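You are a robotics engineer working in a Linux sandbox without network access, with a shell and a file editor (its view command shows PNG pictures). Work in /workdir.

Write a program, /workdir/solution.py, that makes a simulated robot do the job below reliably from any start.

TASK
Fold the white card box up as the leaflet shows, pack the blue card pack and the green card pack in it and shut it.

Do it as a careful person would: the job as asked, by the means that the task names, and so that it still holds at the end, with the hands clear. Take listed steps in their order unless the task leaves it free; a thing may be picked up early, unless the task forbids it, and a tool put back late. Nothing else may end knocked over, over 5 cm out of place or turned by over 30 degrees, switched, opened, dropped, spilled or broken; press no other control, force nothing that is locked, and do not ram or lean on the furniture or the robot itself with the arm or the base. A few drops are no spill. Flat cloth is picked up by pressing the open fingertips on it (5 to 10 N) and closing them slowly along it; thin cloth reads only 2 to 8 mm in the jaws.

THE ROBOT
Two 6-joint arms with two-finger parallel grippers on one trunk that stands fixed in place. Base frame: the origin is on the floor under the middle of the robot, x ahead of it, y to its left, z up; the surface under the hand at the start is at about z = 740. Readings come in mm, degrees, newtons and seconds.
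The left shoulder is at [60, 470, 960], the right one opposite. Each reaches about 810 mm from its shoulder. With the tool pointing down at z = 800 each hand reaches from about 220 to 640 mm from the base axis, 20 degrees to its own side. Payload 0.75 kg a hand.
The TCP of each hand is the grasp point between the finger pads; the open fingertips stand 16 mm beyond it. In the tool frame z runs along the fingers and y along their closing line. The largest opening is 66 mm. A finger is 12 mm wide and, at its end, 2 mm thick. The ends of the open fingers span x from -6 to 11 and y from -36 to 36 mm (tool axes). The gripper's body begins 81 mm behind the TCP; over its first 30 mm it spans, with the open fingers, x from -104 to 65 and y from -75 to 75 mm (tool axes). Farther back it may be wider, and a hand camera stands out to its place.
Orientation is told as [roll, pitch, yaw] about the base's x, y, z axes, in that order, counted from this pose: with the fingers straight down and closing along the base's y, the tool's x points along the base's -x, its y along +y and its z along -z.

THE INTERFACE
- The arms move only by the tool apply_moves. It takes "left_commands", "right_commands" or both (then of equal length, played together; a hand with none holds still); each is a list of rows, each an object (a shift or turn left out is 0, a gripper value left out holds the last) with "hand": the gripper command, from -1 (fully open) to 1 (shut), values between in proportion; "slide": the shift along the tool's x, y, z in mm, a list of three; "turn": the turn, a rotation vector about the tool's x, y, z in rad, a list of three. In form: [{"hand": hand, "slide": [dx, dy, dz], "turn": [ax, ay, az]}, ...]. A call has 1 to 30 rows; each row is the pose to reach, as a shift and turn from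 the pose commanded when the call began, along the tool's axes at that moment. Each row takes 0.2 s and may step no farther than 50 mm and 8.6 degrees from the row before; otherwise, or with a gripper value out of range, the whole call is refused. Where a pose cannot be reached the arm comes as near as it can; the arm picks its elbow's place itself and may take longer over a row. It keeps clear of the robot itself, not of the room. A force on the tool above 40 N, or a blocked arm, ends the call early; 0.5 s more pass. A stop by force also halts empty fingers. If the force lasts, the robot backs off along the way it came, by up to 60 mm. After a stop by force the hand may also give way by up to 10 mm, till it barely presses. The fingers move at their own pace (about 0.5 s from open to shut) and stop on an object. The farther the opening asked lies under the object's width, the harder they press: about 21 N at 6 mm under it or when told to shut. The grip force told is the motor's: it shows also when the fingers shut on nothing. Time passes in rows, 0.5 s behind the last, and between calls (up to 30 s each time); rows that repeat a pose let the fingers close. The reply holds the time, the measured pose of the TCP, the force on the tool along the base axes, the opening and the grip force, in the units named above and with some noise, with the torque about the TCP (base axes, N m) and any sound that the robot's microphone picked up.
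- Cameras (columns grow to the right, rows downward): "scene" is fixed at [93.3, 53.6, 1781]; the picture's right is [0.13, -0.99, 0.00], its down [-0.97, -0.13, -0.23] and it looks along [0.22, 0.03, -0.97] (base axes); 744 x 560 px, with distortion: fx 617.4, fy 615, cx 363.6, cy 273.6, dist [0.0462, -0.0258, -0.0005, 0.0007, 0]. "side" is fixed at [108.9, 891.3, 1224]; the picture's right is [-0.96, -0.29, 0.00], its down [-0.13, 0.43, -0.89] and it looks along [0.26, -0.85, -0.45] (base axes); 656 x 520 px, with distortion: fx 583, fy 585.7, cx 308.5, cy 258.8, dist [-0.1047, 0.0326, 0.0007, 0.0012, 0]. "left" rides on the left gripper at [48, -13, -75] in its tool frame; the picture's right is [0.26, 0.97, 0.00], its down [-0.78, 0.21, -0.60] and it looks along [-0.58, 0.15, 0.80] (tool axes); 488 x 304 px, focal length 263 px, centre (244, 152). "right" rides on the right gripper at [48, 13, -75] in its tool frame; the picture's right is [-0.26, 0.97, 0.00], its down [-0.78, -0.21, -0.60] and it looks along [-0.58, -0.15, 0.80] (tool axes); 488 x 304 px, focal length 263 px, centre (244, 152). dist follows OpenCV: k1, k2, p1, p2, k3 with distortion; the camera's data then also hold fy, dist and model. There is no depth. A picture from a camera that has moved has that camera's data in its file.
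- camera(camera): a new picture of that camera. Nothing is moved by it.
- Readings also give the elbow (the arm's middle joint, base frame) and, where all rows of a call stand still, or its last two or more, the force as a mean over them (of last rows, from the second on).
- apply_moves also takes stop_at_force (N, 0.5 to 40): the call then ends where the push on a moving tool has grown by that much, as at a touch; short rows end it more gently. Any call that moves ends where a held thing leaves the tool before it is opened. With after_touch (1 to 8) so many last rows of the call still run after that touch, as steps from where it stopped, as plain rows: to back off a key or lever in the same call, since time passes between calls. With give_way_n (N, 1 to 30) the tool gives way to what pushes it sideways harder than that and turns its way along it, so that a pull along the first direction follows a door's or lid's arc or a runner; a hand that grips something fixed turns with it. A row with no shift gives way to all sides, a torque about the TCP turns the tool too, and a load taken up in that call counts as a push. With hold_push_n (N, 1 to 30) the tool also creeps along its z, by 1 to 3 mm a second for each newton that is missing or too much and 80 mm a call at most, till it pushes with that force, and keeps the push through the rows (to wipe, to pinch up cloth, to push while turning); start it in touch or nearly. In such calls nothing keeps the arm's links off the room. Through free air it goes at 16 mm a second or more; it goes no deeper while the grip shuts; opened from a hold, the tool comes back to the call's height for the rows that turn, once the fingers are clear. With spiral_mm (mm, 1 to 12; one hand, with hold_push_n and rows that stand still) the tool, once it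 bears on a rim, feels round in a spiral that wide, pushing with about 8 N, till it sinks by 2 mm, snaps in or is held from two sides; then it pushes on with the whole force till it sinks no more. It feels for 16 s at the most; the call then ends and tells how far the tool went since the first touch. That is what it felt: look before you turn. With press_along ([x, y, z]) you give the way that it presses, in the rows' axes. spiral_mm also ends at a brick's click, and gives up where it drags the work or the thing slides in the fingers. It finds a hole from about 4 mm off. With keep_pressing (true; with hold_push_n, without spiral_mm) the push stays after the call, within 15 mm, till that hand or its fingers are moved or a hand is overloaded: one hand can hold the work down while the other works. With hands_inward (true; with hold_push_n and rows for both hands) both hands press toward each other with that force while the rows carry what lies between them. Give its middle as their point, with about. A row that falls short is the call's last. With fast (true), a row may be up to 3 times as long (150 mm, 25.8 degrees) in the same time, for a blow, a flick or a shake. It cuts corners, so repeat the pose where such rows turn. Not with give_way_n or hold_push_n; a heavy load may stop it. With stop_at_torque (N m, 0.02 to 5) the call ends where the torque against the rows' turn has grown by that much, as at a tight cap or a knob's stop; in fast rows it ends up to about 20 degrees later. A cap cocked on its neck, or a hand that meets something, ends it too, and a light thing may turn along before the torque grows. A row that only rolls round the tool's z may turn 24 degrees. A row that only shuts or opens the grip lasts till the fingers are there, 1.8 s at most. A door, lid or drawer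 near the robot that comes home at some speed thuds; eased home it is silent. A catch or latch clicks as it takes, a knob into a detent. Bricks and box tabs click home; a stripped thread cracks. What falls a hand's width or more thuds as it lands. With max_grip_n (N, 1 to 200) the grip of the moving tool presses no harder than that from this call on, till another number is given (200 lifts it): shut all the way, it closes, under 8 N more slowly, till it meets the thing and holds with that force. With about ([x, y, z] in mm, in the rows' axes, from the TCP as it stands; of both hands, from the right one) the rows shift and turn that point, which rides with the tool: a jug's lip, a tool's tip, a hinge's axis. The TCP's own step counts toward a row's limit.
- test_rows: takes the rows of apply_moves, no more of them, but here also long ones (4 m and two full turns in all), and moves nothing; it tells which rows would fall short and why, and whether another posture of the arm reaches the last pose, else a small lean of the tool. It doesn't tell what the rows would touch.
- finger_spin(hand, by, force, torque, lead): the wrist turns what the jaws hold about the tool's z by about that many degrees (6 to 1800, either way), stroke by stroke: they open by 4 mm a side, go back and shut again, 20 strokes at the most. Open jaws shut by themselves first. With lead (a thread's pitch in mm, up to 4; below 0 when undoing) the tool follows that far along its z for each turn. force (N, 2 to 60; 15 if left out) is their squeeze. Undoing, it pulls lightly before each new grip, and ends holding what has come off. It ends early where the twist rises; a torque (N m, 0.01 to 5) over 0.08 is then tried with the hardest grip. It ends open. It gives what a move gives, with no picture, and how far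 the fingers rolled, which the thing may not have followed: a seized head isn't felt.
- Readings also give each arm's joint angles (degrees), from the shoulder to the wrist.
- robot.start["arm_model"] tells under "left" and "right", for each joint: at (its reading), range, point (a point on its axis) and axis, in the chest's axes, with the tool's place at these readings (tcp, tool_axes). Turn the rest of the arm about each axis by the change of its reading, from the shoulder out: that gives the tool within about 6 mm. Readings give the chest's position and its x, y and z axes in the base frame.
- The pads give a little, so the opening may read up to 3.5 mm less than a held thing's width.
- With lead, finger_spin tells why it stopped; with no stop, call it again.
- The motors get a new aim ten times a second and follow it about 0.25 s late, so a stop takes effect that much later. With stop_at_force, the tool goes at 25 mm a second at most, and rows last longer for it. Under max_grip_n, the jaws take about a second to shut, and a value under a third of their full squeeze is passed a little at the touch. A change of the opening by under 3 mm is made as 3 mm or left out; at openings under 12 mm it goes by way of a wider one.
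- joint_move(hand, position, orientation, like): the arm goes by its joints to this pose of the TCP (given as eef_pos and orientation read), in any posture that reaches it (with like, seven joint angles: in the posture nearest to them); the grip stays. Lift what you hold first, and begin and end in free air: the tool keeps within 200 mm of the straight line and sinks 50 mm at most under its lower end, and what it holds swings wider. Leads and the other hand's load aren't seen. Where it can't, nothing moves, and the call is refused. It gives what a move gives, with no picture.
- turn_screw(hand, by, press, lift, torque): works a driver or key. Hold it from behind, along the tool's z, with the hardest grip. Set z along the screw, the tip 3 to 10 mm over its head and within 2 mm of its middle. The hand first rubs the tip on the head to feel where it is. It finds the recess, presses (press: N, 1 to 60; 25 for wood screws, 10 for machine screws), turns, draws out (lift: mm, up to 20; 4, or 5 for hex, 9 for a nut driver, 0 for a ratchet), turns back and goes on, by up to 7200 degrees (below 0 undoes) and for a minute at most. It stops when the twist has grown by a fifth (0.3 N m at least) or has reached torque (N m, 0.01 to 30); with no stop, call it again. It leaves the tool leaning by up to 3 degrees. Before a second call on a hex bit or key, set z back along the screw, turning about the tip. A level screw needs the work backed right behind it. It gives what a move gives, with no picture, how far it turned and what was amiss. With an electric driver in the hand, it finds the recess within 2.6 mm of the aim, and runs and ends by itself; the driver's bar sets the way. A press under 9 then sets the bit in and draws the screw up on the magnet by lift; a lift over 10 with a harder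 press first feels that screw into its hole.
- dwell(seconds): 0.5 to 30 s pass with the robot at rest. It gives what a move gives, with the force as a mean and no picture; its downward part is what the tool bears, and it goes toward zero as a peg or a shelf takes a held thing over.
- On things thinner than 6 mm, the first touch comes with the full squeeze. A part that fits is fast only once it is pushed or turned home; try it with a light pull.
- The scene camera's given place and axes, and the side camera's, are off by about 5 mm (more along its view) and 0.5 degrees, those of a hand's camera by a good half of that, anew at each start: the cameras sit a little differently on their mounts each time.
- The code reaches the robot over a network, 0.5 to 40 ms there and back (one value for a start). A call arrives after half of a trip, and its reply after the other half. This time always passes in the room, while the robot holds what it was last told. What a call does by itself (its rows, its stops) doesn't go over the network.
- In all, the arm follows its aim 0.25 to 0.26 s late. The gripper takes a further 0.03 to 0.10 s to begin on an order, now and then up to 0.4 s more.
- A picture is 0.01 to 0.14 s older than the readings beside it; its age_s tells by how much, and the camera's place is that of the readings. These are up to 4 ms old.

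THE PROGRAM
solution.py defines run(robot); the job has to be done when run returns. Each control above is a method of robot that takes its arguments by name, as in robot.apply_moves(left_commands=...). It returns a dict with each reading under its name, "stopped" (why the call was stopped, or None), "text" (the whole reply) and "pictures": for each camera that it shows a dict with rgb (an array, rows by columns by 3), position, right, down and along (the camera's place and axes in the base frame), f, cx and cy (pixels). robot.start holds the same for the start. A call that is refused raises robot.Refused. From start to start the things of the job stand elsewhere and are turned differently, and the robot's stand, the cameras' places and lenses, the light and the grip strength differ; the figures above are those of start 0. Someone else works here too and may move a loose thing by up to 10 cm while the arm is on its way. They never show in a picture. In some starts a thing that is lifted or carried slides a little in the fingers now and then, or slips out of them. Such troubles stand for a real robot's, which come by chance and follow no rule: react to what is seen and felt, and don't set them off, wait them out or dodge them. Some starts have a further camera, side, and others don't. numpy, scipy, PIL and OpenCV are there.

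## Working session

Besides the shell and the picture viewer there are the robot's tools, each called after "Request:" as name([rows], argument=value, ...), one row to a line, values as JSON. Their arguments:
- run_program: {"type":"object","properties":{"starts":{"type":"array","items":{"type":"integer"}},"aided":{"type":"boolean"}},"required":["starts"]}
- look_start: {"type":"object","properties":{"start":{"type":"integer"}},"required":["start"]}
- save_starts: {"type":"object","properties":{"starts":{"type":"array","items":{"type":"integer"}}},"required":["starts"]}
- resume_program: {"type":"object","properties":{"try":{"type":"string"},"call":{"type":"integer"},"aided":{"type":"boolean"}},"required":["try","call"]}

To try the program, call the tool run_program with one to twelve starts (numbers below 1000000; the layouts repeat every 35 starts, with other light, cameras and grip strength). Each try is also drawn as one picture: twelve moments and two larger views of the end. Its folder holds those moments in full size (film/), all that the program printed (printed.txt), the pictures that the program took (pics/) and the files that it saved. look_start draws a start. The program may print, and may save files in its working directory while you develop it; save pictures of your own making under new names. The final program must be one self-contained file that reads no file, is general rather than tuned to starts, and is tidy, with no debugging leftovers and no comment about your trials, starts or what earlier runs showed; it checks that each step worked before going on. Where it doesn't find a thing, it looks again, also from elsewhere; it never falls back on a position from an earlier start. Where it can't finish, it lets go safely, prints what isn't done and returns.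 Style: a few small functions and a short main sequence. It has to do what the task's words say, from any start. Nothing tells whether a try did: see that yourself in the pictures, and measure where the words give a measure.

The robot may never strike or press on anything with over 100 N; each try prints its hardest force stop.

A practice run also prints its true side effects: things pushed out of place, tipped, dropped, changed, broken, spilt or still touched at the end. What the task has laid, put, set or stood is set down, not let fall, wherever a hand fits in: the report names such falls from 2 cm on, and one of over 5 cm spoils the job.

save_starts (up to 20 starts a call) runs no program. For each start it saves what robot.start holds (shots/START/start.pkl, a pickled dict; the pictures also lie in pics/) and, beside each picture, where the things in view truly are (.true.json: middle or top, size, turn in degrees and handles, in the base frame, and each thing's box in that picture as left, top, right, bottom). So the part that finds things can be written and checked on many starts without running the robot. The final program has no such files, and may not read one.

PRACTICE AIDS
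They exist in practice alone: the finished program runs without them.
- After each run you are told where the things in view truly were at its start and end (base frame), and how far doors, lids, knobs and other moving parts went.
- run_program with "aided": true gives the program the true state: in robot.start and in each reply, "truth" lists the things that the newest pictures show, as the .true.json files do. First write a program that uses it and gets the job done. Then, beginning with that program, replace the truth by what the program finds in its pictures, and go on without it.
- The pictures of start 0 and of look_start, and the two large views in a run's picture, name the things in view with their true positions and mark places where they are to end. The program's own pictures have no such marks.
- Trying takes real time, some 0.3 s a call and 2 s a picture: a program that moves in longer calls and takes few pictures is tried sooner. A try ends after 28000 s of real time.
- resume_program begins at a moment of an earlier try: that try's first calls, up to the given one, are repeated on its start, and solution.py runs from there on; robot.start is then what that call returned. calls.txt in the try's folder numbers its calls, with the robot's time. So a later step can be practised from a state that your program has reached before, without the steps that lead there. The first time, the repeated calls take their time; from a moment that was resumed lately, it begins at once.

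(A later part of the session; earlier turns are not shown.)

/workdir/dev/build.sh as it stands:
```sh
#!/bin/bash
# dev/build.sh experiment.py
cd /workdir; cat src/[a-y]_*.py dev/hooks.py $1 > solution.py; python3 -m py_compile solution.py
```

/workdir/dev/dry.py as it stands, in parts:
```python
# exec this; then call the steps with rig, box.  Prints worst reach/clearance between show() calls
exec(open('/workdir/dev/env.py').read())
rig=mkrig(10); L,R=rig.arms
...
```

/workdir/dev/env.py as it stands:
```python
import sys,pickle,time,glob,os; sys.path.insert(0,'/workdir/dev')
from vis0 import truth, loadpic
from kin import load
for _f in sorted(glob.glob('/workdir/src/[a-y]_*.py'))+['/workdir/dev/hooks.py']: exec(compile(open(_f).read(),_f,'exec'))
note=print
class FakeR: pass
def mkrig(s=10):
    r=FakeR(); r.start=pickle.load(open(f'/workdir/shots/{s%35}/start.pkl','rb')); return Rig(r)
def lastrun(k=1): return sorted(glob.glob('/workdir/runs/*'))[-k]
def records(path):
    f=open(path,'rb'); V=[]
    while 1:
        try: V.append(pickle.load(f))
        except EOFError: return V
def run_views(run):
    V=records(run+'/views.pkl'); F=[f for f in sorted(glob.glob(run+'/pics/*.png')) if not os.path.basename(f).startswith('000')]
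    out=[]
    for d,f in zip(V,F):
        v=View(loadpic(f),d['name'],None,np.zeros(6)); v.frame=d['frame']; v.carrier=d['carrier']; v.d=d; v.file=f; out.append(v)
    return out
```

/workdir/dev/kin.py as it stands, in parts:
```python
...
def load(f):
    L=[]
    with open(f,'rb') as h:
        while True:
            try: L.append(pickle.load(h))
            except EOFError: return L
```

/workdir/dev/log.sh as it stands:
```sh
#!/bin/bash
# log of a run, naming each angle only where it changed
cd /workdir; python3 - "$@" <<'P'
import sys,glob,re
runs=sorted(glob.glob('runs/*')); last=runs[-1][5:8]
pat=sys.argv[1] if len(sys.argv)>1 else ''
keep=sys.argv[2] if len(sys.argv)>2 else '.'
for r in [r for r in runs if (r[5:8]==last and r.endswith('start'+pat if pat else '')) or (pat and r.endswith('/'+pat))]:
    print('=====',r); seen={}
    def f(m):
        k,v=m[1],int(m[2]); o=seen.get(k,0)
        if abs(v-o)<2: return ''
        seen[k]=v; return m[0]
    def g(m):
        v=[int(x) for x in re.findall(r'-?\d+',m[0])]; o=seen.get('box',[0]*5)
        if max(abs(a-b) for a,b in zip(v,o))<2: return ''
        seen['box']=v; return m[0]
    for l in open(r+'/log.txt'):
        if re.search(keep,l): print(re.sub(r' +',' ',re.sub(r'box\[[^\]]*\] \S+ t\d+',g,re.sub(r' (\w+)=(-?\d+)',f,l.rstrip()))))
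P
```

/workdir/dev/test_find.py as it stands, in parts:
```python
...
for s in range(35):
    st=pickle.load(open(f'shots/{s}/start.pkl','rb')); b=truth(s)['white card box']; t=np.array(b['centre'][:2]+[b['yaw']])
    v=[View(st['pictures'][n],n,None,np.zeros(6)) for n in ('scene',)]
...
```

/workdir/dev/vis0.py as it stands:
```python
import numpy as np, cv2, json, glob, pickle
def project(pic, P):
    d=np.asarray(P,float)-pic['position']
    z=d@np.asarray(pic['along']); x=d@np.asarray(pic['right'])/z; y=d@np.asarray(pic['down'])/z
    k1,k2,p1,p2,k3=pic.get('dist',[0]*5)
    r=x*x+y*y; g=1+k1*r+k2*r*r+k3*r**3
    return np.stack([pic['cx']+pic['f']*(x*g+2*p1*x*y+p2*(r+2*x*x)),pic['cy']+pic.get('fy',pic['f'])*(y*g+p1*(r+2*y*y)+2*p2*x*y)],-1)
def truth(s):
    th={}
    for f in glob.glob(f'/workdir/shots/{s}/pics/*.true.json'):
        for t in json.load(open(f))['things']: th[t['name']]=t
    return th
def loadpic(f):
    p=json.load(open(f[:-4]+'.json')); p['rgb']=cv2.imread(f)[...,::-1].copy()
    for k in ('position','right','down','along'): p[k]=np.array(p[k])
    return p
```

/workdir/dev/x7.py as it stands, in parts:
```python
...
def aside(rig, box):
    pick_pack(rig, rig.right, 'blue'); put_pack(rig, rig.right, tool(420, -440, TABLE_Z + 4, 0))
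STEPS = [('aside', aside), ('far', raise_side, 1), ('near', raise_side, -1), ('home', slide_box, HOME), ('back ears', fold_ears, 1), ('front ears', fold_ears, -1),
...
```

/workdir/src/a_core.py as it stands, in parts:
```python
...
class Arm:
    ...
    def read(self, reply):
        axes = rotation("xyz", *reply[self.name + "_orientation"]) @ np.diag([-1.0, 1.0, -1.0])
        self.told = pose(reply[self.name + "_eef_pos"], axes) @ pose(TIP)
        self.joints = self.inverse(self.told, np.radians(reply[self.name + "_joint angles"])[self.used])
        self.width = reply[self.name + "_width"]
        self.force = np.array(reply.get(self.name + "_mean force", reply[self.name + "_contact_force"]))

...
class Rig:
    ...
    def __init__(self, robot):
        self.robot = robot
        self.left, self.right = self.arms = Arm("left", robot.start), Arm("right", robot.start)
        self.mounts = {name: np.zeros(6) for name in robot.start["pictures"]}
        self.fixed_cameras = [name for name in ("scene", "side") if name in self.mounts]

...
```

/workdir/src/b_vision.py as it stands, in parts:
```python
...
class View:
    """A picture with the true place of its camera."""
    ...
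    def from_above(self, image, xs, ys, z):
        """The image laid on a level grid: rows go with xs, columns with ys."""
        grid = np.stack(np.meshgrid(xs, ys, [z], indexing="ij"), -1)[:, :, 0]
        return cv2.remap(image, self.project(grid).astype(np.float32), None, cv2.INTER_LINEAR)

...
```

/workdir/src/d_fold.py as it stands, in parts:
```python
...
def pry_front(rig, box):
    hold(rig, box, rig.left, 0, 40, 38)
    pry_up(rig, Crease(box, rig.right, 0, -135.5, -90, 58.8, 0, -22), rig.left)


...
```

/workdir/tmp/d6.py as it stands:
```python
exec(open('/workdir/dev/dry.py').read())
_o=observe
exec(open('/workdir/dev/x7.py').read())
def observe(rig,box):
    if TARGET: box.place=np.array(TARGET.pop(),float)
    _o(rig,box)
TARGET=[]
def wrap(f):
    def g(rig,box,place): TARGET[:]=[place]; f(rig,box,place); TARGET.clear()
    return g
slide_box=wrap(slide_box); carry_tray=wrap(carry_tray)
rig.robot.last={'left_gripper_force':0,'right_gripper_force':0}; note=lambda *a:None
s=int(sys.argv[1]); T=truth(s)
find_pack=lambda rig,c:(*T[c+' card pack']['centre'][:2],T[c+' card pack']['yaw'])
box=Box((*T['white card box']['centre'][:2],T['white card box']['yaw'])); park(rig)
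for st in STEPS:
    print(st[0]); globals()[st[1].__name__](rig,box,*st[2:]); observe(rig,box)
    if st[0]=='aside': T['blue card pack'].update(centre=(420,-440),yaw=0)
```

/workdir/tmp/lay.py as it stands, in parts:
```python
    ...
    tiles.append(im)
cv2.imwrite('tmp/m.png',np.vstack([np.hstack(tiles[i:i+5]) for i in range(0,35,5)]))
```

```bash
cd /workdir; dev/log.sh
```

```text
===== runs/034_start0
calibrated [320.3 2.4 -10.2] 0.8070175438596491 [-0. -0.5 0.4 4. -3.5 1.4] [ 0.3 0.3 0.2 -3.5 -0.5 -4.2]
offset [ 4.3 -6.6 0. ]
CHECKPOINT calibrated call 32 t 77.1
36 at pack R[ 345.9 -283.3 4. ] e[ 0.6 0.2 -0. ] F[1 0 1] w66 | box[316 9 741] -10 t0
37 gripped R[ 345.3 -284. 2.7] e[ 0. -0.4 -1.3] F[1 1 4] w55 | 
10.2
40 over spot R[ 418.4 -439.4 17.1] e[-1.6 0.6 -0.9] F[-1 1 -2] w55 | 
41 set R[ 419.4 -438.7 1.9] e[-0.6 1.3 -2.1] F[-1 0 2] w55 | 
44 put | 
[('blue card pack', [420.0, -432.0, 748.0], 1.0, 0), ('green card pack', [415.0, 431.0, 748.0], -54.0, 0)]
47 observe | 
CHECKPOINT aside call 48 t 100.3
54 observe | box[313 -4 742] 0 t0
58 beside R[25.8 -0.2 3.9] e[ 0.5 -0.2 1. ] F[11 4 3] w66 L[-113.3 31.9 4.2] e[3.1 1.9 0.4] F[-3 5 24] w40 | box[314 -7 741] 0 t0
59 pry 0 R[24.6 -1.8 4. ] e[-0.7 -1.8 -0.8] F[20 2 -2] w66 | 
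60 pry 21 R[21. -2.7 24.3] e[-0.4 -2.7 -1.3] F[17 1 -1] w66 | SF=20
61 pry 52 R[ 3. -2.6 50.3] e[-0. -2.6 -0.2] F[12 0 5] w66 | SF=52
63 pried | SF=27
70 held R[-63.9 -1.9 34.8] e[ 3.1 -1.9 0.9] F[6 2 4] w66 | box[312 -9 741] -1 t0 SF=137 eFF=-5 eFB=-5
75 observe | 
CHECKPOINT far call 76 t 177.4
82 observe | box[341 -5 742] 21 t0
88 observe | box[347 -3 742] 24 t0
92 beside R[24.3 1.4 4.9] e[-1. 1.4 1.9] F[-9 -7 8] w66 L[-117.6 -31. 4.5] e[-1.2 -1. 0.7] F[-1 1 21] w40 | box[348 -5 741] 24 t0 SF=81
93 pry 0 R[23.8 1.4 4.9] e[-1.4 1.4 0.1] F[-14 -7 -1] w66 | 
94 pry 21 R[20.9 1.5 23.5] e[-0.5 1.5 -2.1] F[-14 -9 -2] w66 | SN=19
95 pry 52 R[-0.7 2.3 53.1] e[-3.7 2.3 2.6] F[-9 -6 6] w66 | SN=56
97 pried | SN=30
104 held R[-67. -1.1 35.8] e[-0.1 -1.1 1.8] F[-6 -5 6] w66 | box[351 -7 741] 26 t0 SN=138 eNF=-6 eNB=-6
109 observe | 
CHECKPOINT near call 110 t 270.1
116 observe | box[357 -5 742] 4 t0 eNF=-1
122 observe | box[355 -5 742] 1 t0
125 observe | 
CHECKPOINT home call 126 t 301.6
131 ear L[76.3 31.5 20.5] e[12.7 1.1 7.5] F[-2 3 2] w0 | SF=73 SN=80 eFB=160
138 ear L[-78.8 23.6 14.1] e[-15.2 -6.8 1.1] F[-2 3 2] w0 | SN=74 eFB=82 eNB=172
145 observe | 
CHECKPOINT back ears call 146 t 356.9
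151 ear R[ 74.5 -32.3 20.1] e[10.9 -1.8 7.1] F[-3 -3 2] w0 | box[357 -5 741] 1 t0 eFF=159 eNB=89
 near 158 {'hands': 5}
158 ear R[-80.3 -21.9 14.4] e[-16.7 8.6 1.4] F[ 0 -3 2] w0 | SN=71 eFF=81 eNF=172
165 observe | 
CHECKPOINT front ears call 166 t 412.1
 !! call 168 ['stopped in row 8 (left hand): the force on the tool passed its limit at 44 N (the readings are from after the stop); the commanded pose is now the measured one']
FAILED stopped in row 8 (left hand): the force on the tool passed its limit at 44 N (the readings are from after the stop); the commanded pose is now the measured one
170 failed L[13.8 30. 33.3] e[0. 0. 0.] F[0 0 2] w66 R[ 8.5 -457.3 187. ] e[0. 0. 0.] F[ 0 0 -1] w0 | box[358 -11 741] 0 t0 SF=65 SN=84 eNF=89 eFB=72 eNB=69
===== runs/034_start10
calibrated [329.1 66.9 -7.1] 0.8924731182795699 [ 0.1 0.2 -0.2 -0.8 -0.7 2.4] [-0.5 0.3 -0.7 1.7 -0.3 -3. ]
offset [4.1 1.9 0. ]
CHECKPOINT calibrated call 32 t 76.5
37 at pack R[ 509.9 -210.7 3.4] e[-0.3 -0.6 -0.6] F[1 0 1] w66 | box[325 65 741] -7 t0
38 gripped R[ 509.6 -210.7 2.7] e[-0.5 -0.6 -1.3] F[-2 -1 2] w54 | 
10.5
41 over spot R[ 419. -439.2 17.8] e[-1. 0.8 -0.2] F[-1 0 -2] w54 | 
42 set R[ 418.9 -440. 3.4] e[-1.1 0. -0.6] F[-2 0 5] w54 | 
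45 put | 
[('blue card pack', [414.0, -441.0, 748.0], 1.0, 0), ('green card pack', [441.0, 472.0, 748.0], 21.0, 0)]
48 observe | 
CHECKPOINT aside call 49 t 99.9
55 observe | box[320 -4 742] -2 t0
61 observe | box[320 -9 742] -2 t0
67 observe | box[317 -10 742] -1 t0
71 beside R[26.9 0.3 5.1] e[1.6 0.3 2.1] F[9 2 4] w66 L[-113.6 32.8 3.8] e[2.8 2.8 0. ] F[-1 7 28] w40 | box[319 -13 741] -1 t0
72 pry 0 R[26.2 -0.7 5. ] e[ 1. -0.7 0.2] F[20 2 -1] w66 | 
73 pry 21 R[21. -2.4 25.1] e[-0.4 -2.4 -0.5] F[16 1 -1] w66 | box[317 -13 741] -2 t0 SF=20
74 pry 52 R[ 3.3 -2.3 50.4] e[ 0.3 -2.3 -0.1] F[12 1 6] w66 | SF=51
76 pried | SF=26
83 held R[-63.6 -0.6 36.2] e[ 3.3 -0.6 2.2] F[6 1 5] w66 | box[318 -15 741] -2 t0 SF=138 eFF=-8 eFB=-7
88 observe | 
CHECKPOINT far call 89 t 204.9
95 observe | box[344 -13 742] 19 t0 eFF=-2
101 observe | box[349 -11 742] 24 t0
105 beside R[24.5 -0.9 5.4] e[-0.7 -0.9 2.4] F[-9 -8 10] w66 L[-117.6 -30.7 3.5] e[-1.2 -0.7 -0.3] F[-1 1 21] w40 | box[351 -14 741] 24 t0 SF=78
106 pry 0 R[24.2 -1. 5.3] e[-1.1 -1. 0.5] F[-14 -7 1] w66 | 
107 pry 21 R[20.8 -0.7 24.8] e[-0.6 -0.7 -0.8] F[-14 -7 -2] w66 | SN=20
108 pry 52 R[-1. -0.1 54.2] e[-3.9 -0.1 3.7] F[-8 -3 4] w66 | SN=56
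110 pried | SN=29
117 held R[-66. -0.7 36.4] e[ 1. -0.7 2.4] F[-5 -3 6] w66 | box[354 -16 741] 26 t0 SN=136 eNF=-3 eNB=-3
122 observe | eNF=-1
CHECKPOINT near call 123 t 297.1
129 observe | box[359 -15 742] 9 t0
135 observe | box[358 -14 742] 2 t0
138 observe | 
CHECKPOINT home call 139 t 328.3
144 ear L[77.6 35.3 15.6] e[13.9 4.9 2.6] F[-4 2 1] w0 | SF=74 SN=68 eFB=164 eNB=-1
151 ear L[-80. 26.5 11.2] e[-16.4 -4. -1.8] F[-1 4 0] w0 | SN=75 eFB=84 eNB=172
158 observe | 
CHECKPOINT back ears call 159 t 383.1
164 ear R[ 73.8 -30.8 19.9] e[10.2 -0.3 6.9] F[-2 -2 1] w0 | eFF=159 eNB=89
 near 171 {'hands': 4}
171 ear R[-79. -20.4 14.5] e[-15.4 10.1 1.5] F[-1 -3 2] w0 | SN=71 eFF=82 eNF=172
178 observe | box[360 -16 742] 2 t0 eNF=90
CHECKPOINT front ears call 179 t 438.3
183 beside R[27.5 -0.3 4.1] e[ 1.4 -0.3 1.6] F[ -7 -13 11] w66 L[-169.3 7.8 19.2] e[ 6.2 7.8 14.9] F[-5 4 30] w64 | box[353 -17 742] 3 t0 SF=88 SN=75 eFB=54 eNB=93
184 pry 0 R[27.2 -0.5 4.1] e[ 1.1 -0.5 -0.3] F[ -1 -17 8] w66 | SF=91 SN=71 eFB=59 eNB=99
185 pry 21 R[12.5 -7.9 23.8] e[-9.7 -7.9 -1.6] F[ -3 -12 -1] w66 | box[353 -6 741] 0 t0 SN=69 eFB=75 eNB=114 rim=10 in=10
186 pry 52 R[-6.7 -6.5 47.8] e[-10.1 -6.5 -2.9] F[ 0 -5 0] w66 | rim=38 in=15
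188 pried | rim=18
191 observe | box[352 2 742] 3 t0
CHECKPOINT pry front call 192 t 472.2
196 drawn L[ 5. 27.3 45.3] e[5. 0.3 4.3] F[-2 4 15] w29 | box[340 2 741] 5 t0 SN=81 eNB=88
198 pressed L[ 3.7 27.6 44.7] e[3.7 0.6 1.7] F[ 2 -2 10] w35 | 
200 roll R[ 67.7 -172.8 33.1] e[ 17.7 -23.1 2.7] F[ -4 -15 9] w0 | box[349 6 741] 8 t0 eFB=77 rim=33 in=9
201 roll R[ 51.7 -103.4 75.3] e[ 1.7 -2.5 -0.2] F[-3 -4 0] w62 | box[348 8 745] 7 t3 eFB=84 F=3 rim=70 in=6 B=3
202 roll R[ 52.6 -67.8 61.9] e[ 2.6 -3.4 -0.6] F[-4 -5 1] w62 | rim=106 in=9
203 roll R[ 53.9 -65.7 30.9] e[3.9 1.6 6.2] F[-3 -4 7] w40 | box[348 8 741] 7 t0 eFB=81 rim=136
204 roll R[ 55.1 -68.5 26.8] e[5.1 1.1 8.2] F[-1 -4 7] w22 | eFF=88 rim=143
205 pinch R[ 52.9 -67.9 26.8] e[2.9 2.8 4.8] F[ 0 -1 3] w15 | rim=146 in=7
209 slid R[ 53. -65.9 26.4] e[ 3. 4.8 10.4] F[-2 -2 24] w12 | eFF=90 rim=148
210 press L[-44.3 -72.3 58. ] e[11.7 7.7 -7. ] F[-1 8 14] w0 R[ 53.1 -65.9 26. ] e[ 3.1 4.8 10. ] F[-2 -2 24] w12 | SN=92 eNF=94
211 press L[-44.2 -72.3 58. ] e[11.8 7.7 -7. ] F[ 0 4 21] w0 R[ 53.1 -65.8 25.9] e[3.1 4.9 9.9] F[-1 -1 23] w12 | 
212 press L[-44.1 -72.2 57.9] e[11.9 7.8 -7.1] F[ 1 1 29] w0 R[ 53.6 -65.5 25.9] e[3.6 5.2 9.9] F[-1 -1 22] w12 | 
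220 observe | box[343 25 742] 7 t0 rim=89 in=2
CHECKPOINT roll call 221 t 541.3
227 under L[ 3.2 239.5 10.8] e[ 3.2 -0.5 0.8] F[-2 0 2] w50 | SF=82 SN=81 eFF=75 eNF=90
231 rim held R[-11.4 -74.2 44.4] e[-11.4 -5.2 -20.6] F[1 0 4] w50 | 
232 over L[ 1.3 57.8 166. ] e[ 1.3 1.3 -0. ] F[ 0 0 -1] w50 | 
233 let go L[ -0.6 172. 260. ] e[-0.6 2. -0. ] F[-2 2 -1] w50 | 
236 laid L[ 1.6 175. 5.7] e[ 1.6 1. -0.3] F[-1 0 13] w49 | 
239 observe | box[341 26 742] 7 t0
CHECKPOINT back call 240 t 599.7
248 observe | box[ 342 -144 742] 1 t0 rim=72
252 beside L[19.2 3. 5. ] e[3. 3. 1.9] F[6 0 5] w66 R[-117. -30.7 3. ] e[-0. -0.7 -0.5] F[-1 -3 24] w30 | 
253 pry 0 L[16.9 3.8 5.3] e[0.6 3.8 0.3] F[18 -1 1] w66 | 
254 pry 21 L[14.3 4.9 20.1] e[ 1.3 4.9 -2.4] F[17 -1 -2] w66 | box[ 344 -143 742] 2 t0 wF=17
255 pry 52 L[-0.9 4.9 43.6] e[ 1.7 4.9 -0. ] F[12 -1 5] w66 | wF=50
257 pried | wF=26
264 held L[-60.5 4.8 23.4] e[ 1.6 4.8 -2.1] F[4 0 3] w66 | wF=152
270 observe | 
CHECKPOINT far wing call 271 t 679.0
279 observe | box[ 344 -147 742] 1 t0 in=-1
 !! call 282 ["left hand out of reach, approached as far as the arm can: row 19 (row 19: the arm would meet the robot's body; short by 24.0 mm and 0.0 degrees)"]
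 near 282 {'Lplate': 2}
 near 283 {'Lplate': 3}
 near 284 {'Lplate': 3}
 near 285 {'Lplate': 3}
 near 286 {'Lplate': 3}
 !! call 287 ["left hand out of reach, approached as far as the arm can: row 1 (row 1: the arm would meet the robot's body; short by 6.0 mm and 0.0 degrees)"]
 near 287 {'Lplate': 3}
287 beside L[16.4 -8.7 49.6] e[ 0.2 -8.7 46.5] F[1 0 2] w66 R[-116.5 30.8 3.1] e[ 0.5 0.8 -0.4] F[-1 -2 22] w30 | wF=91
288 pry 0 L[ -2.7 -14.8 51.6] e[-19. -14.8 46.6] F[ 0 0 -2] w66 | box[ 341 -146 742] 2 t0
FAILED the fingertip slipped off an edge
290 failed L[-79.3 244.8 52.9] e[19. 14.8 46.6] F[ 0 0 -2] w66 R[ 29.7 199.8 4.2] e[-5.3 -0.2 -0.7] F[ 6 -6 23] w31 | 
===== runs/034_start2
calibrated [323.7 215.4 27.6] 0.8 [ 1.2 0.6 -0.6 -1.7 -0.7 -2. ] [-0.5 0.2 0.2 -0.1 1.2 -1.7]
offset [ 0.7 -2.6 0. ]
CHECKPOINT calibrated call 32 t 75.5
38 at pack R[ 404.8 -141.3 3.5] e[-1.9 -0.7 -0.5] F[-1 -1 1] w66 | box[323 218 741] 28 t0
39 gripped R[ 404.7 -141.2 3.5] e[-2. -0.6 -0.5] F[-1 -1 2] w55 | 
9.9
42 over spot R[ 419.7 -439.9 17.2] e[-0.3 0.1 -0.8] F[ 0 0 -4] w55 | 
43 set R[ 419.8 -439.4 2.7] e[-0.2 0.6 -1.3] F[-2 -1 4] w55 | 
 !! call 44 ['heard: thud']
46 put | 
[('blue card pack', [426.0, -447.0, 8.0], -4.0, 0), ('green card pack', [423.0, 516.0, 748.0], 63.0, 0)]
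49 observe | 
CHECKPOINT aside call 50 t 100.8
57 observe | box[334 13 742] 3 t0
63 observe | box[322 -3 742] -1 t0
67 beside R[25.9 0. 4.5] e[0.7 0. 1.6] F[8 1 1] w66 L[-113.8 32.4 4.5] e[2.6 2.4 0.7] F[-3 7 30] w40 | box[324 -8 741] 0 t0
68 pry 0 R[24.3 -1.6 4.6] e[-1. -1.6 -0.2] F[21 1 -2] w66 | 
69 pry 21 R[20.5 -3. 25.4] e[-0.9 -3. -0.2] F[16 0 -1] w66 | SF=21
70 pry 52 R[ 3.1 -3.3 50.3] e[ 0.2 -3.3 -0.2] F[12 0 5] w66 | SF=52
72 pried | SF=26
79 held R[-65.5 -0. 36.8] e[ 1.4 -0. 2.8] F[6 1 5] w66 | box[324 -14 741] -2 t0 SF=138 eFF=-7 eFB=-7
84 observe | 
CHECKPOINT far call 85 t 197.0
91 observe | box[343 -9 742] 15 t0 eFF=-1
97 observe | box[349 -9 742] 20 t0
103 observe | box[352 -8 742] 23 t0
108 beside R[27.7 -0.7 4.9] e[ 2.4 -0.7 1.9] F[-10 -11 17] w66 L[-118.9 -31.4 4. ] e[-2.5 -1.4 0.2] F[-1 2 23] w40 | box[353 -11 741] 23 t0 SF=66
109 pry 0 R[26.8 0.4 4.5] e[ 1.6 0.4 -0.3] F[-17 -11 9] w66 | 
110 pry 21 R[24.7 0.6 21. ] e[ 3.3 0.6 -4.6] F[-15 -8 -2] w66 | SN=16
111 pry 52 R[-0.3 1.4 55. ] e[-3.2 1.4 4.5] F[-10 -8 11] w66 | SN=59
113 pried | SN=32
120 held R[-66.9 -0.9 36.1] e[ 0.1 -0.9 2.1] F[-7 -6 8] w66 | box[357 -14 741] 24 t0 SN=140 eNF=-11 eNB=-11
125 observe | 
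CHECKPOINT near call 126 t 302.9
132 observe | box[365 -14 742] 8 t0 eNF=-1
138 observe | box[361 -10 742] 5 t0
144 observe | box[361 -10 742] 2 t0
147 observe | 
CHECKPOINT home call 148 t 347.8
153 ear L[76.9 37.6 13.7] e[13.3 7.1 0.7] F[-2 2 2] w0 | SF=74 SN=69 eFB=166
160 ear L[-80.1 26.8 8.6] e[-16.5 -3.6 -4.4] F[-1 3 2] w0 | SN=79 eFB=85 eNB=172
167 observe | 
CHECKPOINT back ears call 168 t 402.4
173 ear R[ 74.8 -30.2 21.4] e[11.1 0.3 8.4] F[-3 -2 2] w0 | box[363 -12 741] 2 t0 eFF=161 eNB=89
 near 180 {'hands': 3}
180 ear R[-79.5 -20.2 15.8] e[-15.9 10.3 2.8] F[ 0 -2 1] w0 | SN=74 eFF=82 eNF=172
187 observe | eNF=89
CHECKPOINT front ears call 188 t 457.6
 !! call 190 ['stopped in row 8 (left hand): the force on the tool passed its limit at 40 N (the readings are from after the stop); the commanded pose is now the measured one']
FAILED stopped in row 8 (left hand): the force on the tool passed its limit at 40 N (the readings are from after the stop); the commanded pose is now the measured one
192 failed L[13.1 31.7 31.9] e[0. 0. 0.] F[-2 1 6] w66 R[ -0.8 -453.9 188.3] e[0. 0. 0.] F[-1 1 0] w0 | box[367 -18 741] 2 t0 SF=66 SN=86 eFB=74 eNB=69
```

```bash
cd /workdir && cat > tmp/t.py <<'E'
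exec(open('dev/env.py').read())
xs,ys=np.arange(900,0,-5.0),np.arange(900,-800,-5.0); ims=[]
for s in range(35):
    st=pickle.load(open(f'shots/{s}/start.pkl','rb'))
    v=View(st['pictures']['scene'],'scene',None,np.zeros(6))
    im=v.from_above(v.rgb,xs,ys,740).astype(np.uint8)[...,::-1].copy()
    for y in (-200,-300,-400,-500): cv2.line(im,((900-y)//5,80),((900-y)//5,140),(0,255,255),1)
    cv2.putText(im,str(s),(2,170),0,0.6,(0,0,255),2); ims.append(im[:,20:-20])
cv2.imwrite('tmp/m.png',np.vstack([np.hstack(ims[i:i+5]) for i in range(0,35,5)]))
E
python3 tmp/t.py
```

```text
(no output)
```

View /workdir/tmp/m.png

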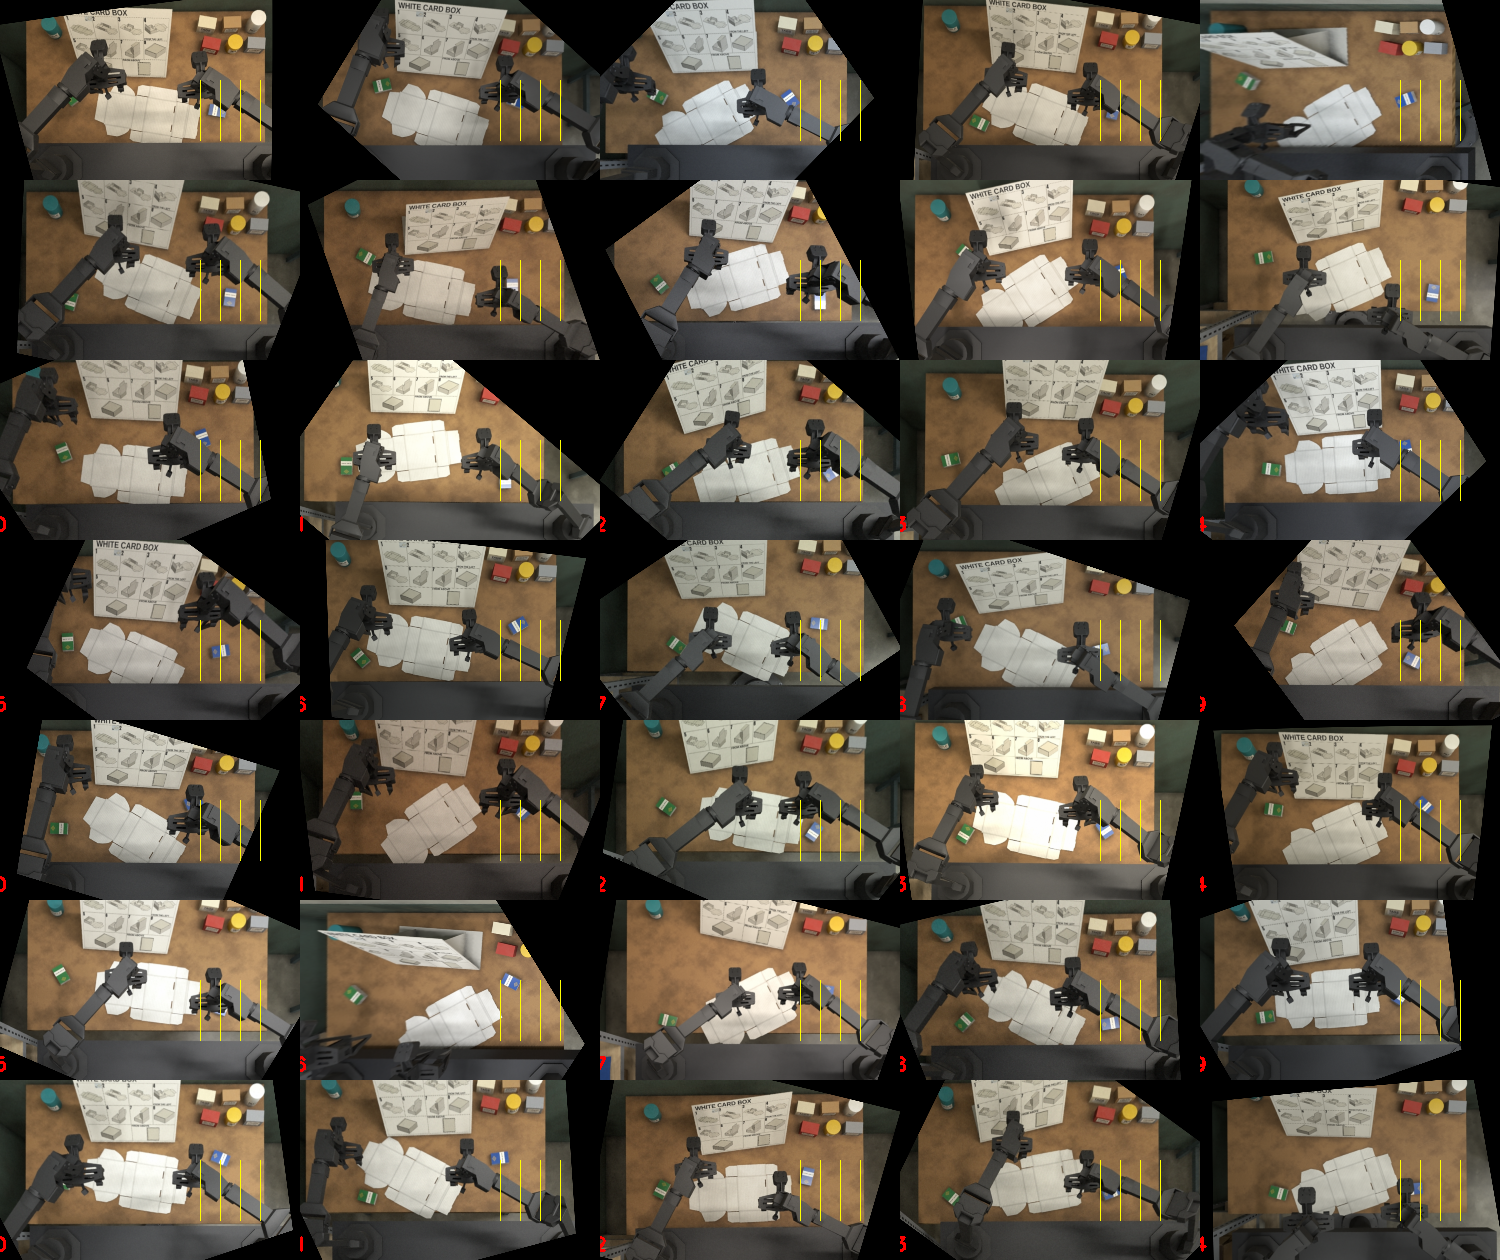

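```bash
cd /workdir && sed -i 's/hold(rig, box, rig.left, 0, 40, 38)/hold(rig, box, rig.left, 0, 10, 12, 50)/' src/d_fold.py && sed -i 's/tool(420, -440, TABLE_Z + 4, 0)/tool(440, -345, TABLE_Z + 4, 0)/' dev/x7.py && sed -i 's/(420,-440)/(440,-345)/' tmp/d6.py && python3 tmp/d6.py 10 | sed -n '/pry front/,/back/p' && dev/build.sh dev/x7.py
```

```text
pry front
    pry 52 {'hands': 4}
    pried {'hands': 4}
    parked {'step': 11, 'hands': 1}
roll
back
```

Request:
resume_program(try="034_start0", call=166, aided=true)

```text
start 0: the program ran to its end; ended at 948 s after 212 calls; force stops 0; side effects: none; picture: runs/035_start0/film.png
truly, at the start (base frame, mm): white card box middle [316.0, 9.0, 741.0], turned -10.0 degrees; blue card pack middle [341.0, -277.0, 748.0], turned 79.0 degrees; white card box inside top [316.0, 11.0, 743.0], turned -10.0 degrees; green card pack middle [415.0, 431.0, 748.0], turned -54.0 degrees; white card box wall top middle [293.0, -125.0, 741.0], turned to -0.0 degrees (shut 90.0, open 0.0); white card box front wall middle [298.0, -93.0, 741.0], turned to -0.0 degrees (shut 90.0, open 0.0); white card box inner wall middle [288.0, -156.0, 741.0], turned to -0.0 degrees (shut 90.0, open 0.0); white card box right front ear middle [413.0, -109.0, 741.0], turned to -0.0 degrees (shut 90.0, open 0.0); white card box lid middle [349.0, 208.0, 741.0], turned to -0.0 degrees (shut 90.0, open 0.0); white card box right side middle [430.0, -10.0, 741.0], turned to -0.0 degrees (shut 90.0, open 0.0); white card box back wall middle [333.0, 111.0, 741.0], turned to -0.0 degrees (shut 90.0, open 0.0); white card box left front ear middle [185.0, -70.0, 741.0], turned to -0.0 degrees (shut 90.0, open 0.0); white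 card box right lid wing middle [452.0, 194.0, 741.0], turned to 0.0 degrees (shut 90.0, open 0.0); white card box lid flap middle [365.0, 300.0, 741.0], turned to 0.0 degrees (shut 90.0, open 0.0); white card box left lid wing middle [247.0, 228.0, 741.0], turned to 0.0 degrees (shut 90.0, open 0.0); white card box right back ear middle [446.0, 89.0, 741.0], turned to 0.0 degrees (shut 90.0, open 0.0)
truly, at the end (base frame, mm): white card box middle [371.0, -8.0, 741.0], turned 3.0 degrees; blue card pack middle [409.0, 6.0, 751.0], turned 94.0 degrees; white card box inside top [371.0, -7.0, 743.0], turned 3.0 degrees; green card pack middle [339.0, 2.0, 751.0], turned -87.0 degrees; corner carton middle [660.0, -455.0, 762.0], turned -94.0 degrees; wax tin middle [660.0, -350.0, 767.0], turned -79.0 degrees; white card box wall top middle [377.0, -120.0, 789.0], turned to 42.8 degrees (shut 90.0, open 0.0); white card box inner wall middle [376.0, -93.0, 800.0], turned to 72.8 degrees (shut 90.0, open 0.0); white card box front wall middle [376.0, -102.0, 763.0], turned to 48.9 degrees (shut 90.0, open 0.0); staple carton middle [660.0, -240.0, 762.0], turned -103.0 degrees; chalk tub middle [740.0, 530.0, 777.0], turned -96.0 degrees; paste tub middle [760.0, -450.0, 777.0], turned -82.0 degrees; white card box left front ear middle [315.0, -83.0, 773.0], turned to 89.3 degrees (shut 90.0, open 0.0); white card box right front ear middle [434.0, -79.0, 773.0], turned to 84.3 degrees (shut 90.0, open 0.0); leaflet middle [614.0, 183.0, 873.0], turned -92.0 degrees; eyelet carton middle [760.0, -340.0, 762.0], turned -88.0 degrees
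truly, parts that move: white card box wall top turns from 90 (shut) to 0 (open) degrees: -0 at the start, -0.5 to 81.5 on the way, 42.8 at the end; white card box front wall turns from 90 (shut) to 0 (open) degrees: -0 at the start, -0 to 90.6 on the way, 48.9 at the end; white card box inner wall turns from 90 (shut) to 0 (open) degrees: -0 at the start, -0 to 139.4 on the way, 72.8 at the end; white card box right front ear turns from 90 (shut) to 0 (open) degrees: -0 at the start, -5.4 to 159.4 on the way, 84.3 at the end; white card box lid turns from 90 (shut) to 0 (open) degrees: -0 at the start, -0.9 to 89.5 on the way, 51.4 at the end; white card box right side turns from 90 (shut) to 0 (open) degrees: -0 at the start, -0 to 137.4 on the way, 88 at the end; white card box back wall turns from 90 (shut) to 0 (open) degrees: -0 at the start, -1.7 to 90.4 on the way, 89 at the end; white card box left front ear turns from 90 (shut) to 0 (open) degrees: -0 at the start, -5.9 to 172 on the way, 89.3 at the end
```

```bash
cd /workdir; dev/log.sh
```

```text
===== runs/035_start0
resumed /workdir/runs/034_start0/cp_412.1_369.7_379.0.pkl 0.20000000000004547
170 beside R[26.3 -1.8 3.3] e[ 0.3 -1.8 0.8] F[-4 -9 4] w66 L[-147. 0.3 2.7] e[-1.5 0.3 0.4] F[-2 3 26] w50 | box[357 -5 741] 1 t0 SF=72 SN=70 eFF=81 eNF=89 eFB=82 eNB=89
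171 pry 0 R[26.2 -2.1 3.4] e[ 0.2 -2.1 -0.9] F[ -4 -17 0] w66 | 
172 pry 21 R[23. -1.6 24.2] e[ 0.8 -1.6 -1.2] F[ -3 -16 0] w66 | rim=10 in=10
 near 173 {'hands': 2}
173 pry 52 R[-0.3 -1.1 53.4] e[-3.7 -1.1 2.8] F[-1 -9 6] w66 | rim=12 in=48
 near 175 {'hands': 7}
175 pried | in=25
178 observe | 
CHECKPOINT pry front call 179 t 445.9
183 drawn L[ 1.8 24.5 43.9] e[ 1.8 -2.5 2.9] F[-2 1 12] w29 | SF=90 SN=92 eFB=86 eNB=93
185 pressed L[ 2.2 25.6 44.6] e[ 2.2 -1.4 1.6] F[ 2 -3 13] w31 | 
187 roll R[ 57.8 -157.4 32.5] e[ 7.8 -7.8 2.1] F[-2 -6 4] w0 | box[360 5 741] 3 t0 SF=92 eFB=93 eNB=99 rim=9 in=50
188 roll R[ 53.8 -105.1 77.4] e[ 3.8 -4.1 2. ] F[-2 -4 2] w62 | eFF=88 F=58 rim=12 in=56
189 roll R[ 53. -65.8 67.2] e[ 3. -1.3 4.7] F[-3 -3 3] w62 | F=80 in=77
190 roll R[ 52.5 -57.3 39.3] e[ 2.5 10.1 14.6] F[-2 0 11] w41 | F=86 rim=10 in=123
191 roll R[ 49.5 -58.5 28.3] e[-0.5 11.1 9.7] F[-2 1 7] w22 | box[358 1 741] 1 t0 eFF=90 eFB=88 eNB=95 F=90 rim=14 in=139
192 pinch R[ 48.5 -61.5 27.7] e[-1.5 9.2 5.7] F[-2 1 2] w17 | rim=27 in=134
196 slid R[ 49. -65.7 21.8] e[-1. 5. 5.8] F[-3 -3 22] w8 | eFB=82 eNB=89 rim=60 in=120
197 press L[-56.2 -78.4 63.3] e[-0.2 1.6 -1.7] F[-3 6 14] w0 R[ 49.4 -66.3 21.1] e[-0.6 4.4 5.1] F[-3 -2 21] w8 | box[358 0 743] 1 t1 in=118
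198 press L[-55.8 -78.2 62.8] e[ 0.2 1.8 -2.2] F[-2 5 22] w0 R[ 49.8 -66.5 20.1] e[-0.2 4.2 4.1] F[-1 -1 20] w8 | rim=69 in=111
199 press L[-55.5 -77.8 62.3] e[ 0.5 2.2 -2.7] F[-2 4 34] w0 R[ 50. -66.4 19.7] e[-0. 4.3 3.7] F[ 0 0 19] w8 | rim=71 in=109
 !! call 200 ['heard: click, click']
207 observe | rim=81 in=99
CHECKPOINT roll call 208 t 517.1
214 under L[ 2.8 236.8 12.7] e[ 2.8 -3.2 2.7] F[-2 0 1] w50 | box[360 2 744] 2 t2 SF=90 B=14 lid=12 flap=3
217 rim held R[ -4. -69.9 57.8] e[-4. -0.9 -7.2] F[-1 -3 15] w50 | box[360 -2 762] 2 t16 rim=79 lid=1
218 over L[ 3.1 58.1 166.3] e[3.1 1.6 0.2] F[ 0 1 -3] w50 | box[367 -83 777] 2 t29 B=19 lid=12
219 let go L[ 0.4 170.2 261. ] e[0.4 0.2 1. ] F[-2 2 0] w50 | box[366 -73 741] 2 t0 B=3
222 laid L[ 0. 173.7 7. ] e[ 0. -0.3 1. ] F[ 1 -2 9] w50 | box[366 -72 745] 2 t2
225 observe | box[366 -72 741] 2 t0
CHECKPOINT back call 226 t 575.0
233 observe | box[ 336 -182 741] 0 t0 rim=77 in=102
238 beside L[22. 1.1 6.2] e[5.8 1.1 3.1] F[ 9 -1 4] w66 R[-118.3 -30.5 2.5] e[-1.3 -0.5 -1. ] F[-1 -2 24] w29 | box[ 336 -182 744] 0 t2
239 pry 0 L[17.2 1.5 6.3] e[0.9 1.5 1.4] F[16 0 1] w66 | 
240 pry 21 L[14.3 2.4 20.8] e[ 1.3 2.4 -1.7] F[17 -2 -2] w66 | wF=17
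241 pry 52 L[ 0.6 2.5 42.9] e[ 3.2 2.5 -0.7] F[12 -1 4] w66 | wF=48
243 pried | wF=24
250 held L[-60.4 2.9 24.7] e[ 1.7 2.9 -0.8] F[ 5 -1 2] w66 | wF=151
256 observe | box[ 337 -182 741] 1 t0
CHECKPOINT far wing call 257 t 652.5
268 observe | box[ 355 -180 741] -6 t0 rim=75 in=104
272 beside L[16.8 0.8 5.9] e[0.5 0.8 2.8] F[-10 7 12] w66 R[-116.6 29.3 2.2] e[ 0.4 -0.7 -1.3] F[ 2 2 22] w29 | box[ 356 -180 744] -6 t2 wF=90
273 pry 0 L[14.7 1.6 5.8] e[-1.6 1.6 0.8] F[-16 4 3] w66 | 
274 pry 21 L[12.5 1.3 22. ] e[-0.5 1.3 -0.5] F[-15 2 -2] w66 | wN=19
275 pry 52 L[-6.4 0.5 47.6] e[-3.8 0.5 4. ] F[-9 1 5] w66 | wN=56
277 pried | wN=30
284 held L[-63.9 0.3 27. ] e[-1.8 0.3 1.5] F[-2 0 5] w66 | wN=148
290 observe | box[ 355 -180 741] -7 t0
CHECKPOINT near wing call 291 t 731.3
297 under L[ 2. 303.4 12.4] e[ 2. -1.6 2.4] F[-2 1 2] w50 | lid=3 wN=88
300 held L[ 1.9 304. 11.5] e[ 1.9 -1. 1.5] F[-1 2 0] w50 | box[ 355 -180 744] -7 t2 lid=8 flap=9
302 flap L[ 8. 267.5 35. ] e[ 8. 10.8 -2. ] F[-2 12 -1] w50 | lid=16 flap=36
306 observe | box[ 353 -183 741] -8 t0
CHECKPOINT flap call 307 t 773.2
314 observe | box[354 -4 741] 0 t0 rim=72 lid=2 flap=18
319 at pack R[ 426.6 -437.8 3.3] e[ 2.3 0.7 -0.7] F[1 0 2] w66 | in=107
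320 gripped R[ 425.6 -438.2 3.2] e[ 1.3 0.4 -0.8] F[0 0 1] w55 | 
10.6
322 over spot R[390.4 -4.2 19.8] e[ 0.1 -1.6 -0.9] F[-2 -2 0] w55 | 
323 set R[391.5 -4. 6.9] e[ 1.2 -1.4 0.2] F[-4 -5 8] w55 | 
326 put | box[356 -4 741] 0 t0 SF=88
[('blue card pack', [388.0, -3.0, 751.0], 90.0, 0), ('green card pack', [415.0, 431.0, 748.0], -54.0, 0)]
329 observe | 
334 at pack L[420. 424.6 3.6] e[ 0.7 0.2 -0.4] F[0 0 1] w66 | 
335 gripped L[418.7 425.1 2.6] e[-0.6 0.7 -1.4] F[-1 0 1] w55 | 
10.2
336 over spot L[328.2 -2.4 21. ] e[-0.1 0.1 0.3] F[0 0 0] w55 | 
337 set L[328. 0.4 2.7] e[-0.3 2.9 -4. ] F[-1 1 4] w55 | 
340 put | box[354 -4 741] 0 t0 SN=88
[('blue card pack', [392.0, -2.0, 751.0], 91.0, 0), ('green card pack', [322.0, 1.0, 751.0], -89.0, 0)]
343 observe | 
346 observe | 
CHECKPOINT pack call 347 t 836.8
353 under L[ 3.2 237.2 13. ] e[ 3.2 -2.8 3. ] F[-1 1 1] w50 | box[356 -5 742] 0 t0 in=109 B=12 lid=10
356 rim held R[ -3.4 -67.5 65.7] e[-3.4 1.5 0.7] F[-2 -3 21] w50 | eFF=93 rim=62 in=87
357 over L[ 3.1 3.1 140. ] e[3.1 1.8 0.8] F[-2 4 1] w50 | eFB=90 rim=66 in=83 B=90 lid=40
CHECKPOINT lid over call 359 t 873.9
360 right up R[ -1.4 -66. 185.1] e[-1.4 -0.7 0.6] F[-1 0 -2] w50 | F=87 rim=58 in=85
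362 on flap R[ -0.7 -62.6 128.5] e[-0.7 -0.2 1.2] F[ 0 -1 2] w50 | box[356 -8 741] 0 t0 eFF=86 F=51 rim=42 in=72 lid=63
364 backstop L[ 1.3 76.6 50.2] e[ 1.3 -1.4 2.2] F[-1 1 1] w50 | 
365 tuck R[ -4.9 -55. 117.7] e[-4.9 4.2 2.1] F[0 0 2] w50 L[-0.5 74.3 49.4] e[-0.5 -3.7 1.4] F[0 1 0] w50 | lid=67
366 tuck R[ -1.7 -53.4 108.7] e[-1.7 0.1 2.3] F[-4 -9 4] w50 L[ 3.8 77.3 49.4] e[ 3.8 -0.7 1.4] F[-1 7 1] w50 | box[359 -7 741] 1 t0 B=88 lid=73
367 tuck R[ -0.9 -58. 86.6] e[-0.9 1.8 3.1] F[ 0 -5 4] w50 L[ 5. 78.1 49.1] e[5. 0.1 1.1] F[-1 6 1] w50 | lid=83
368 tuck R[ -0.5 -59.9 71.2] e[-0.5 3.9 8.8] F[-3 -7 10] w50 L[ 4.6 77.9 49.3] e[ 4.6 -0.1 1.3] F[-2 7 1] w50 | rim=44 in=76 lid=90 flap=16
370 released R[ -0.4 -78.2 113.2] e[-0.4 0.6 0.7] F[ 1 1 -3] w50 | F=49 in=74 lid=72
371 down R[ 0.2 -36.7 69.1] e[0.2 4.3 6.8] F[-1 0 7] w50 | box[371 -7 741] 3 t0 SN=90 eFF=89 in=76 lid=89
372 press R[ 0. -37.4 68.3] e[0. 3.5 5.9] F[ 1 3 14] w50 | in=78 flap=14
376 observe | eFF=84 in=73 lid=51
CHECKPOINT shut call 377 t 917.3
378 end | 
```

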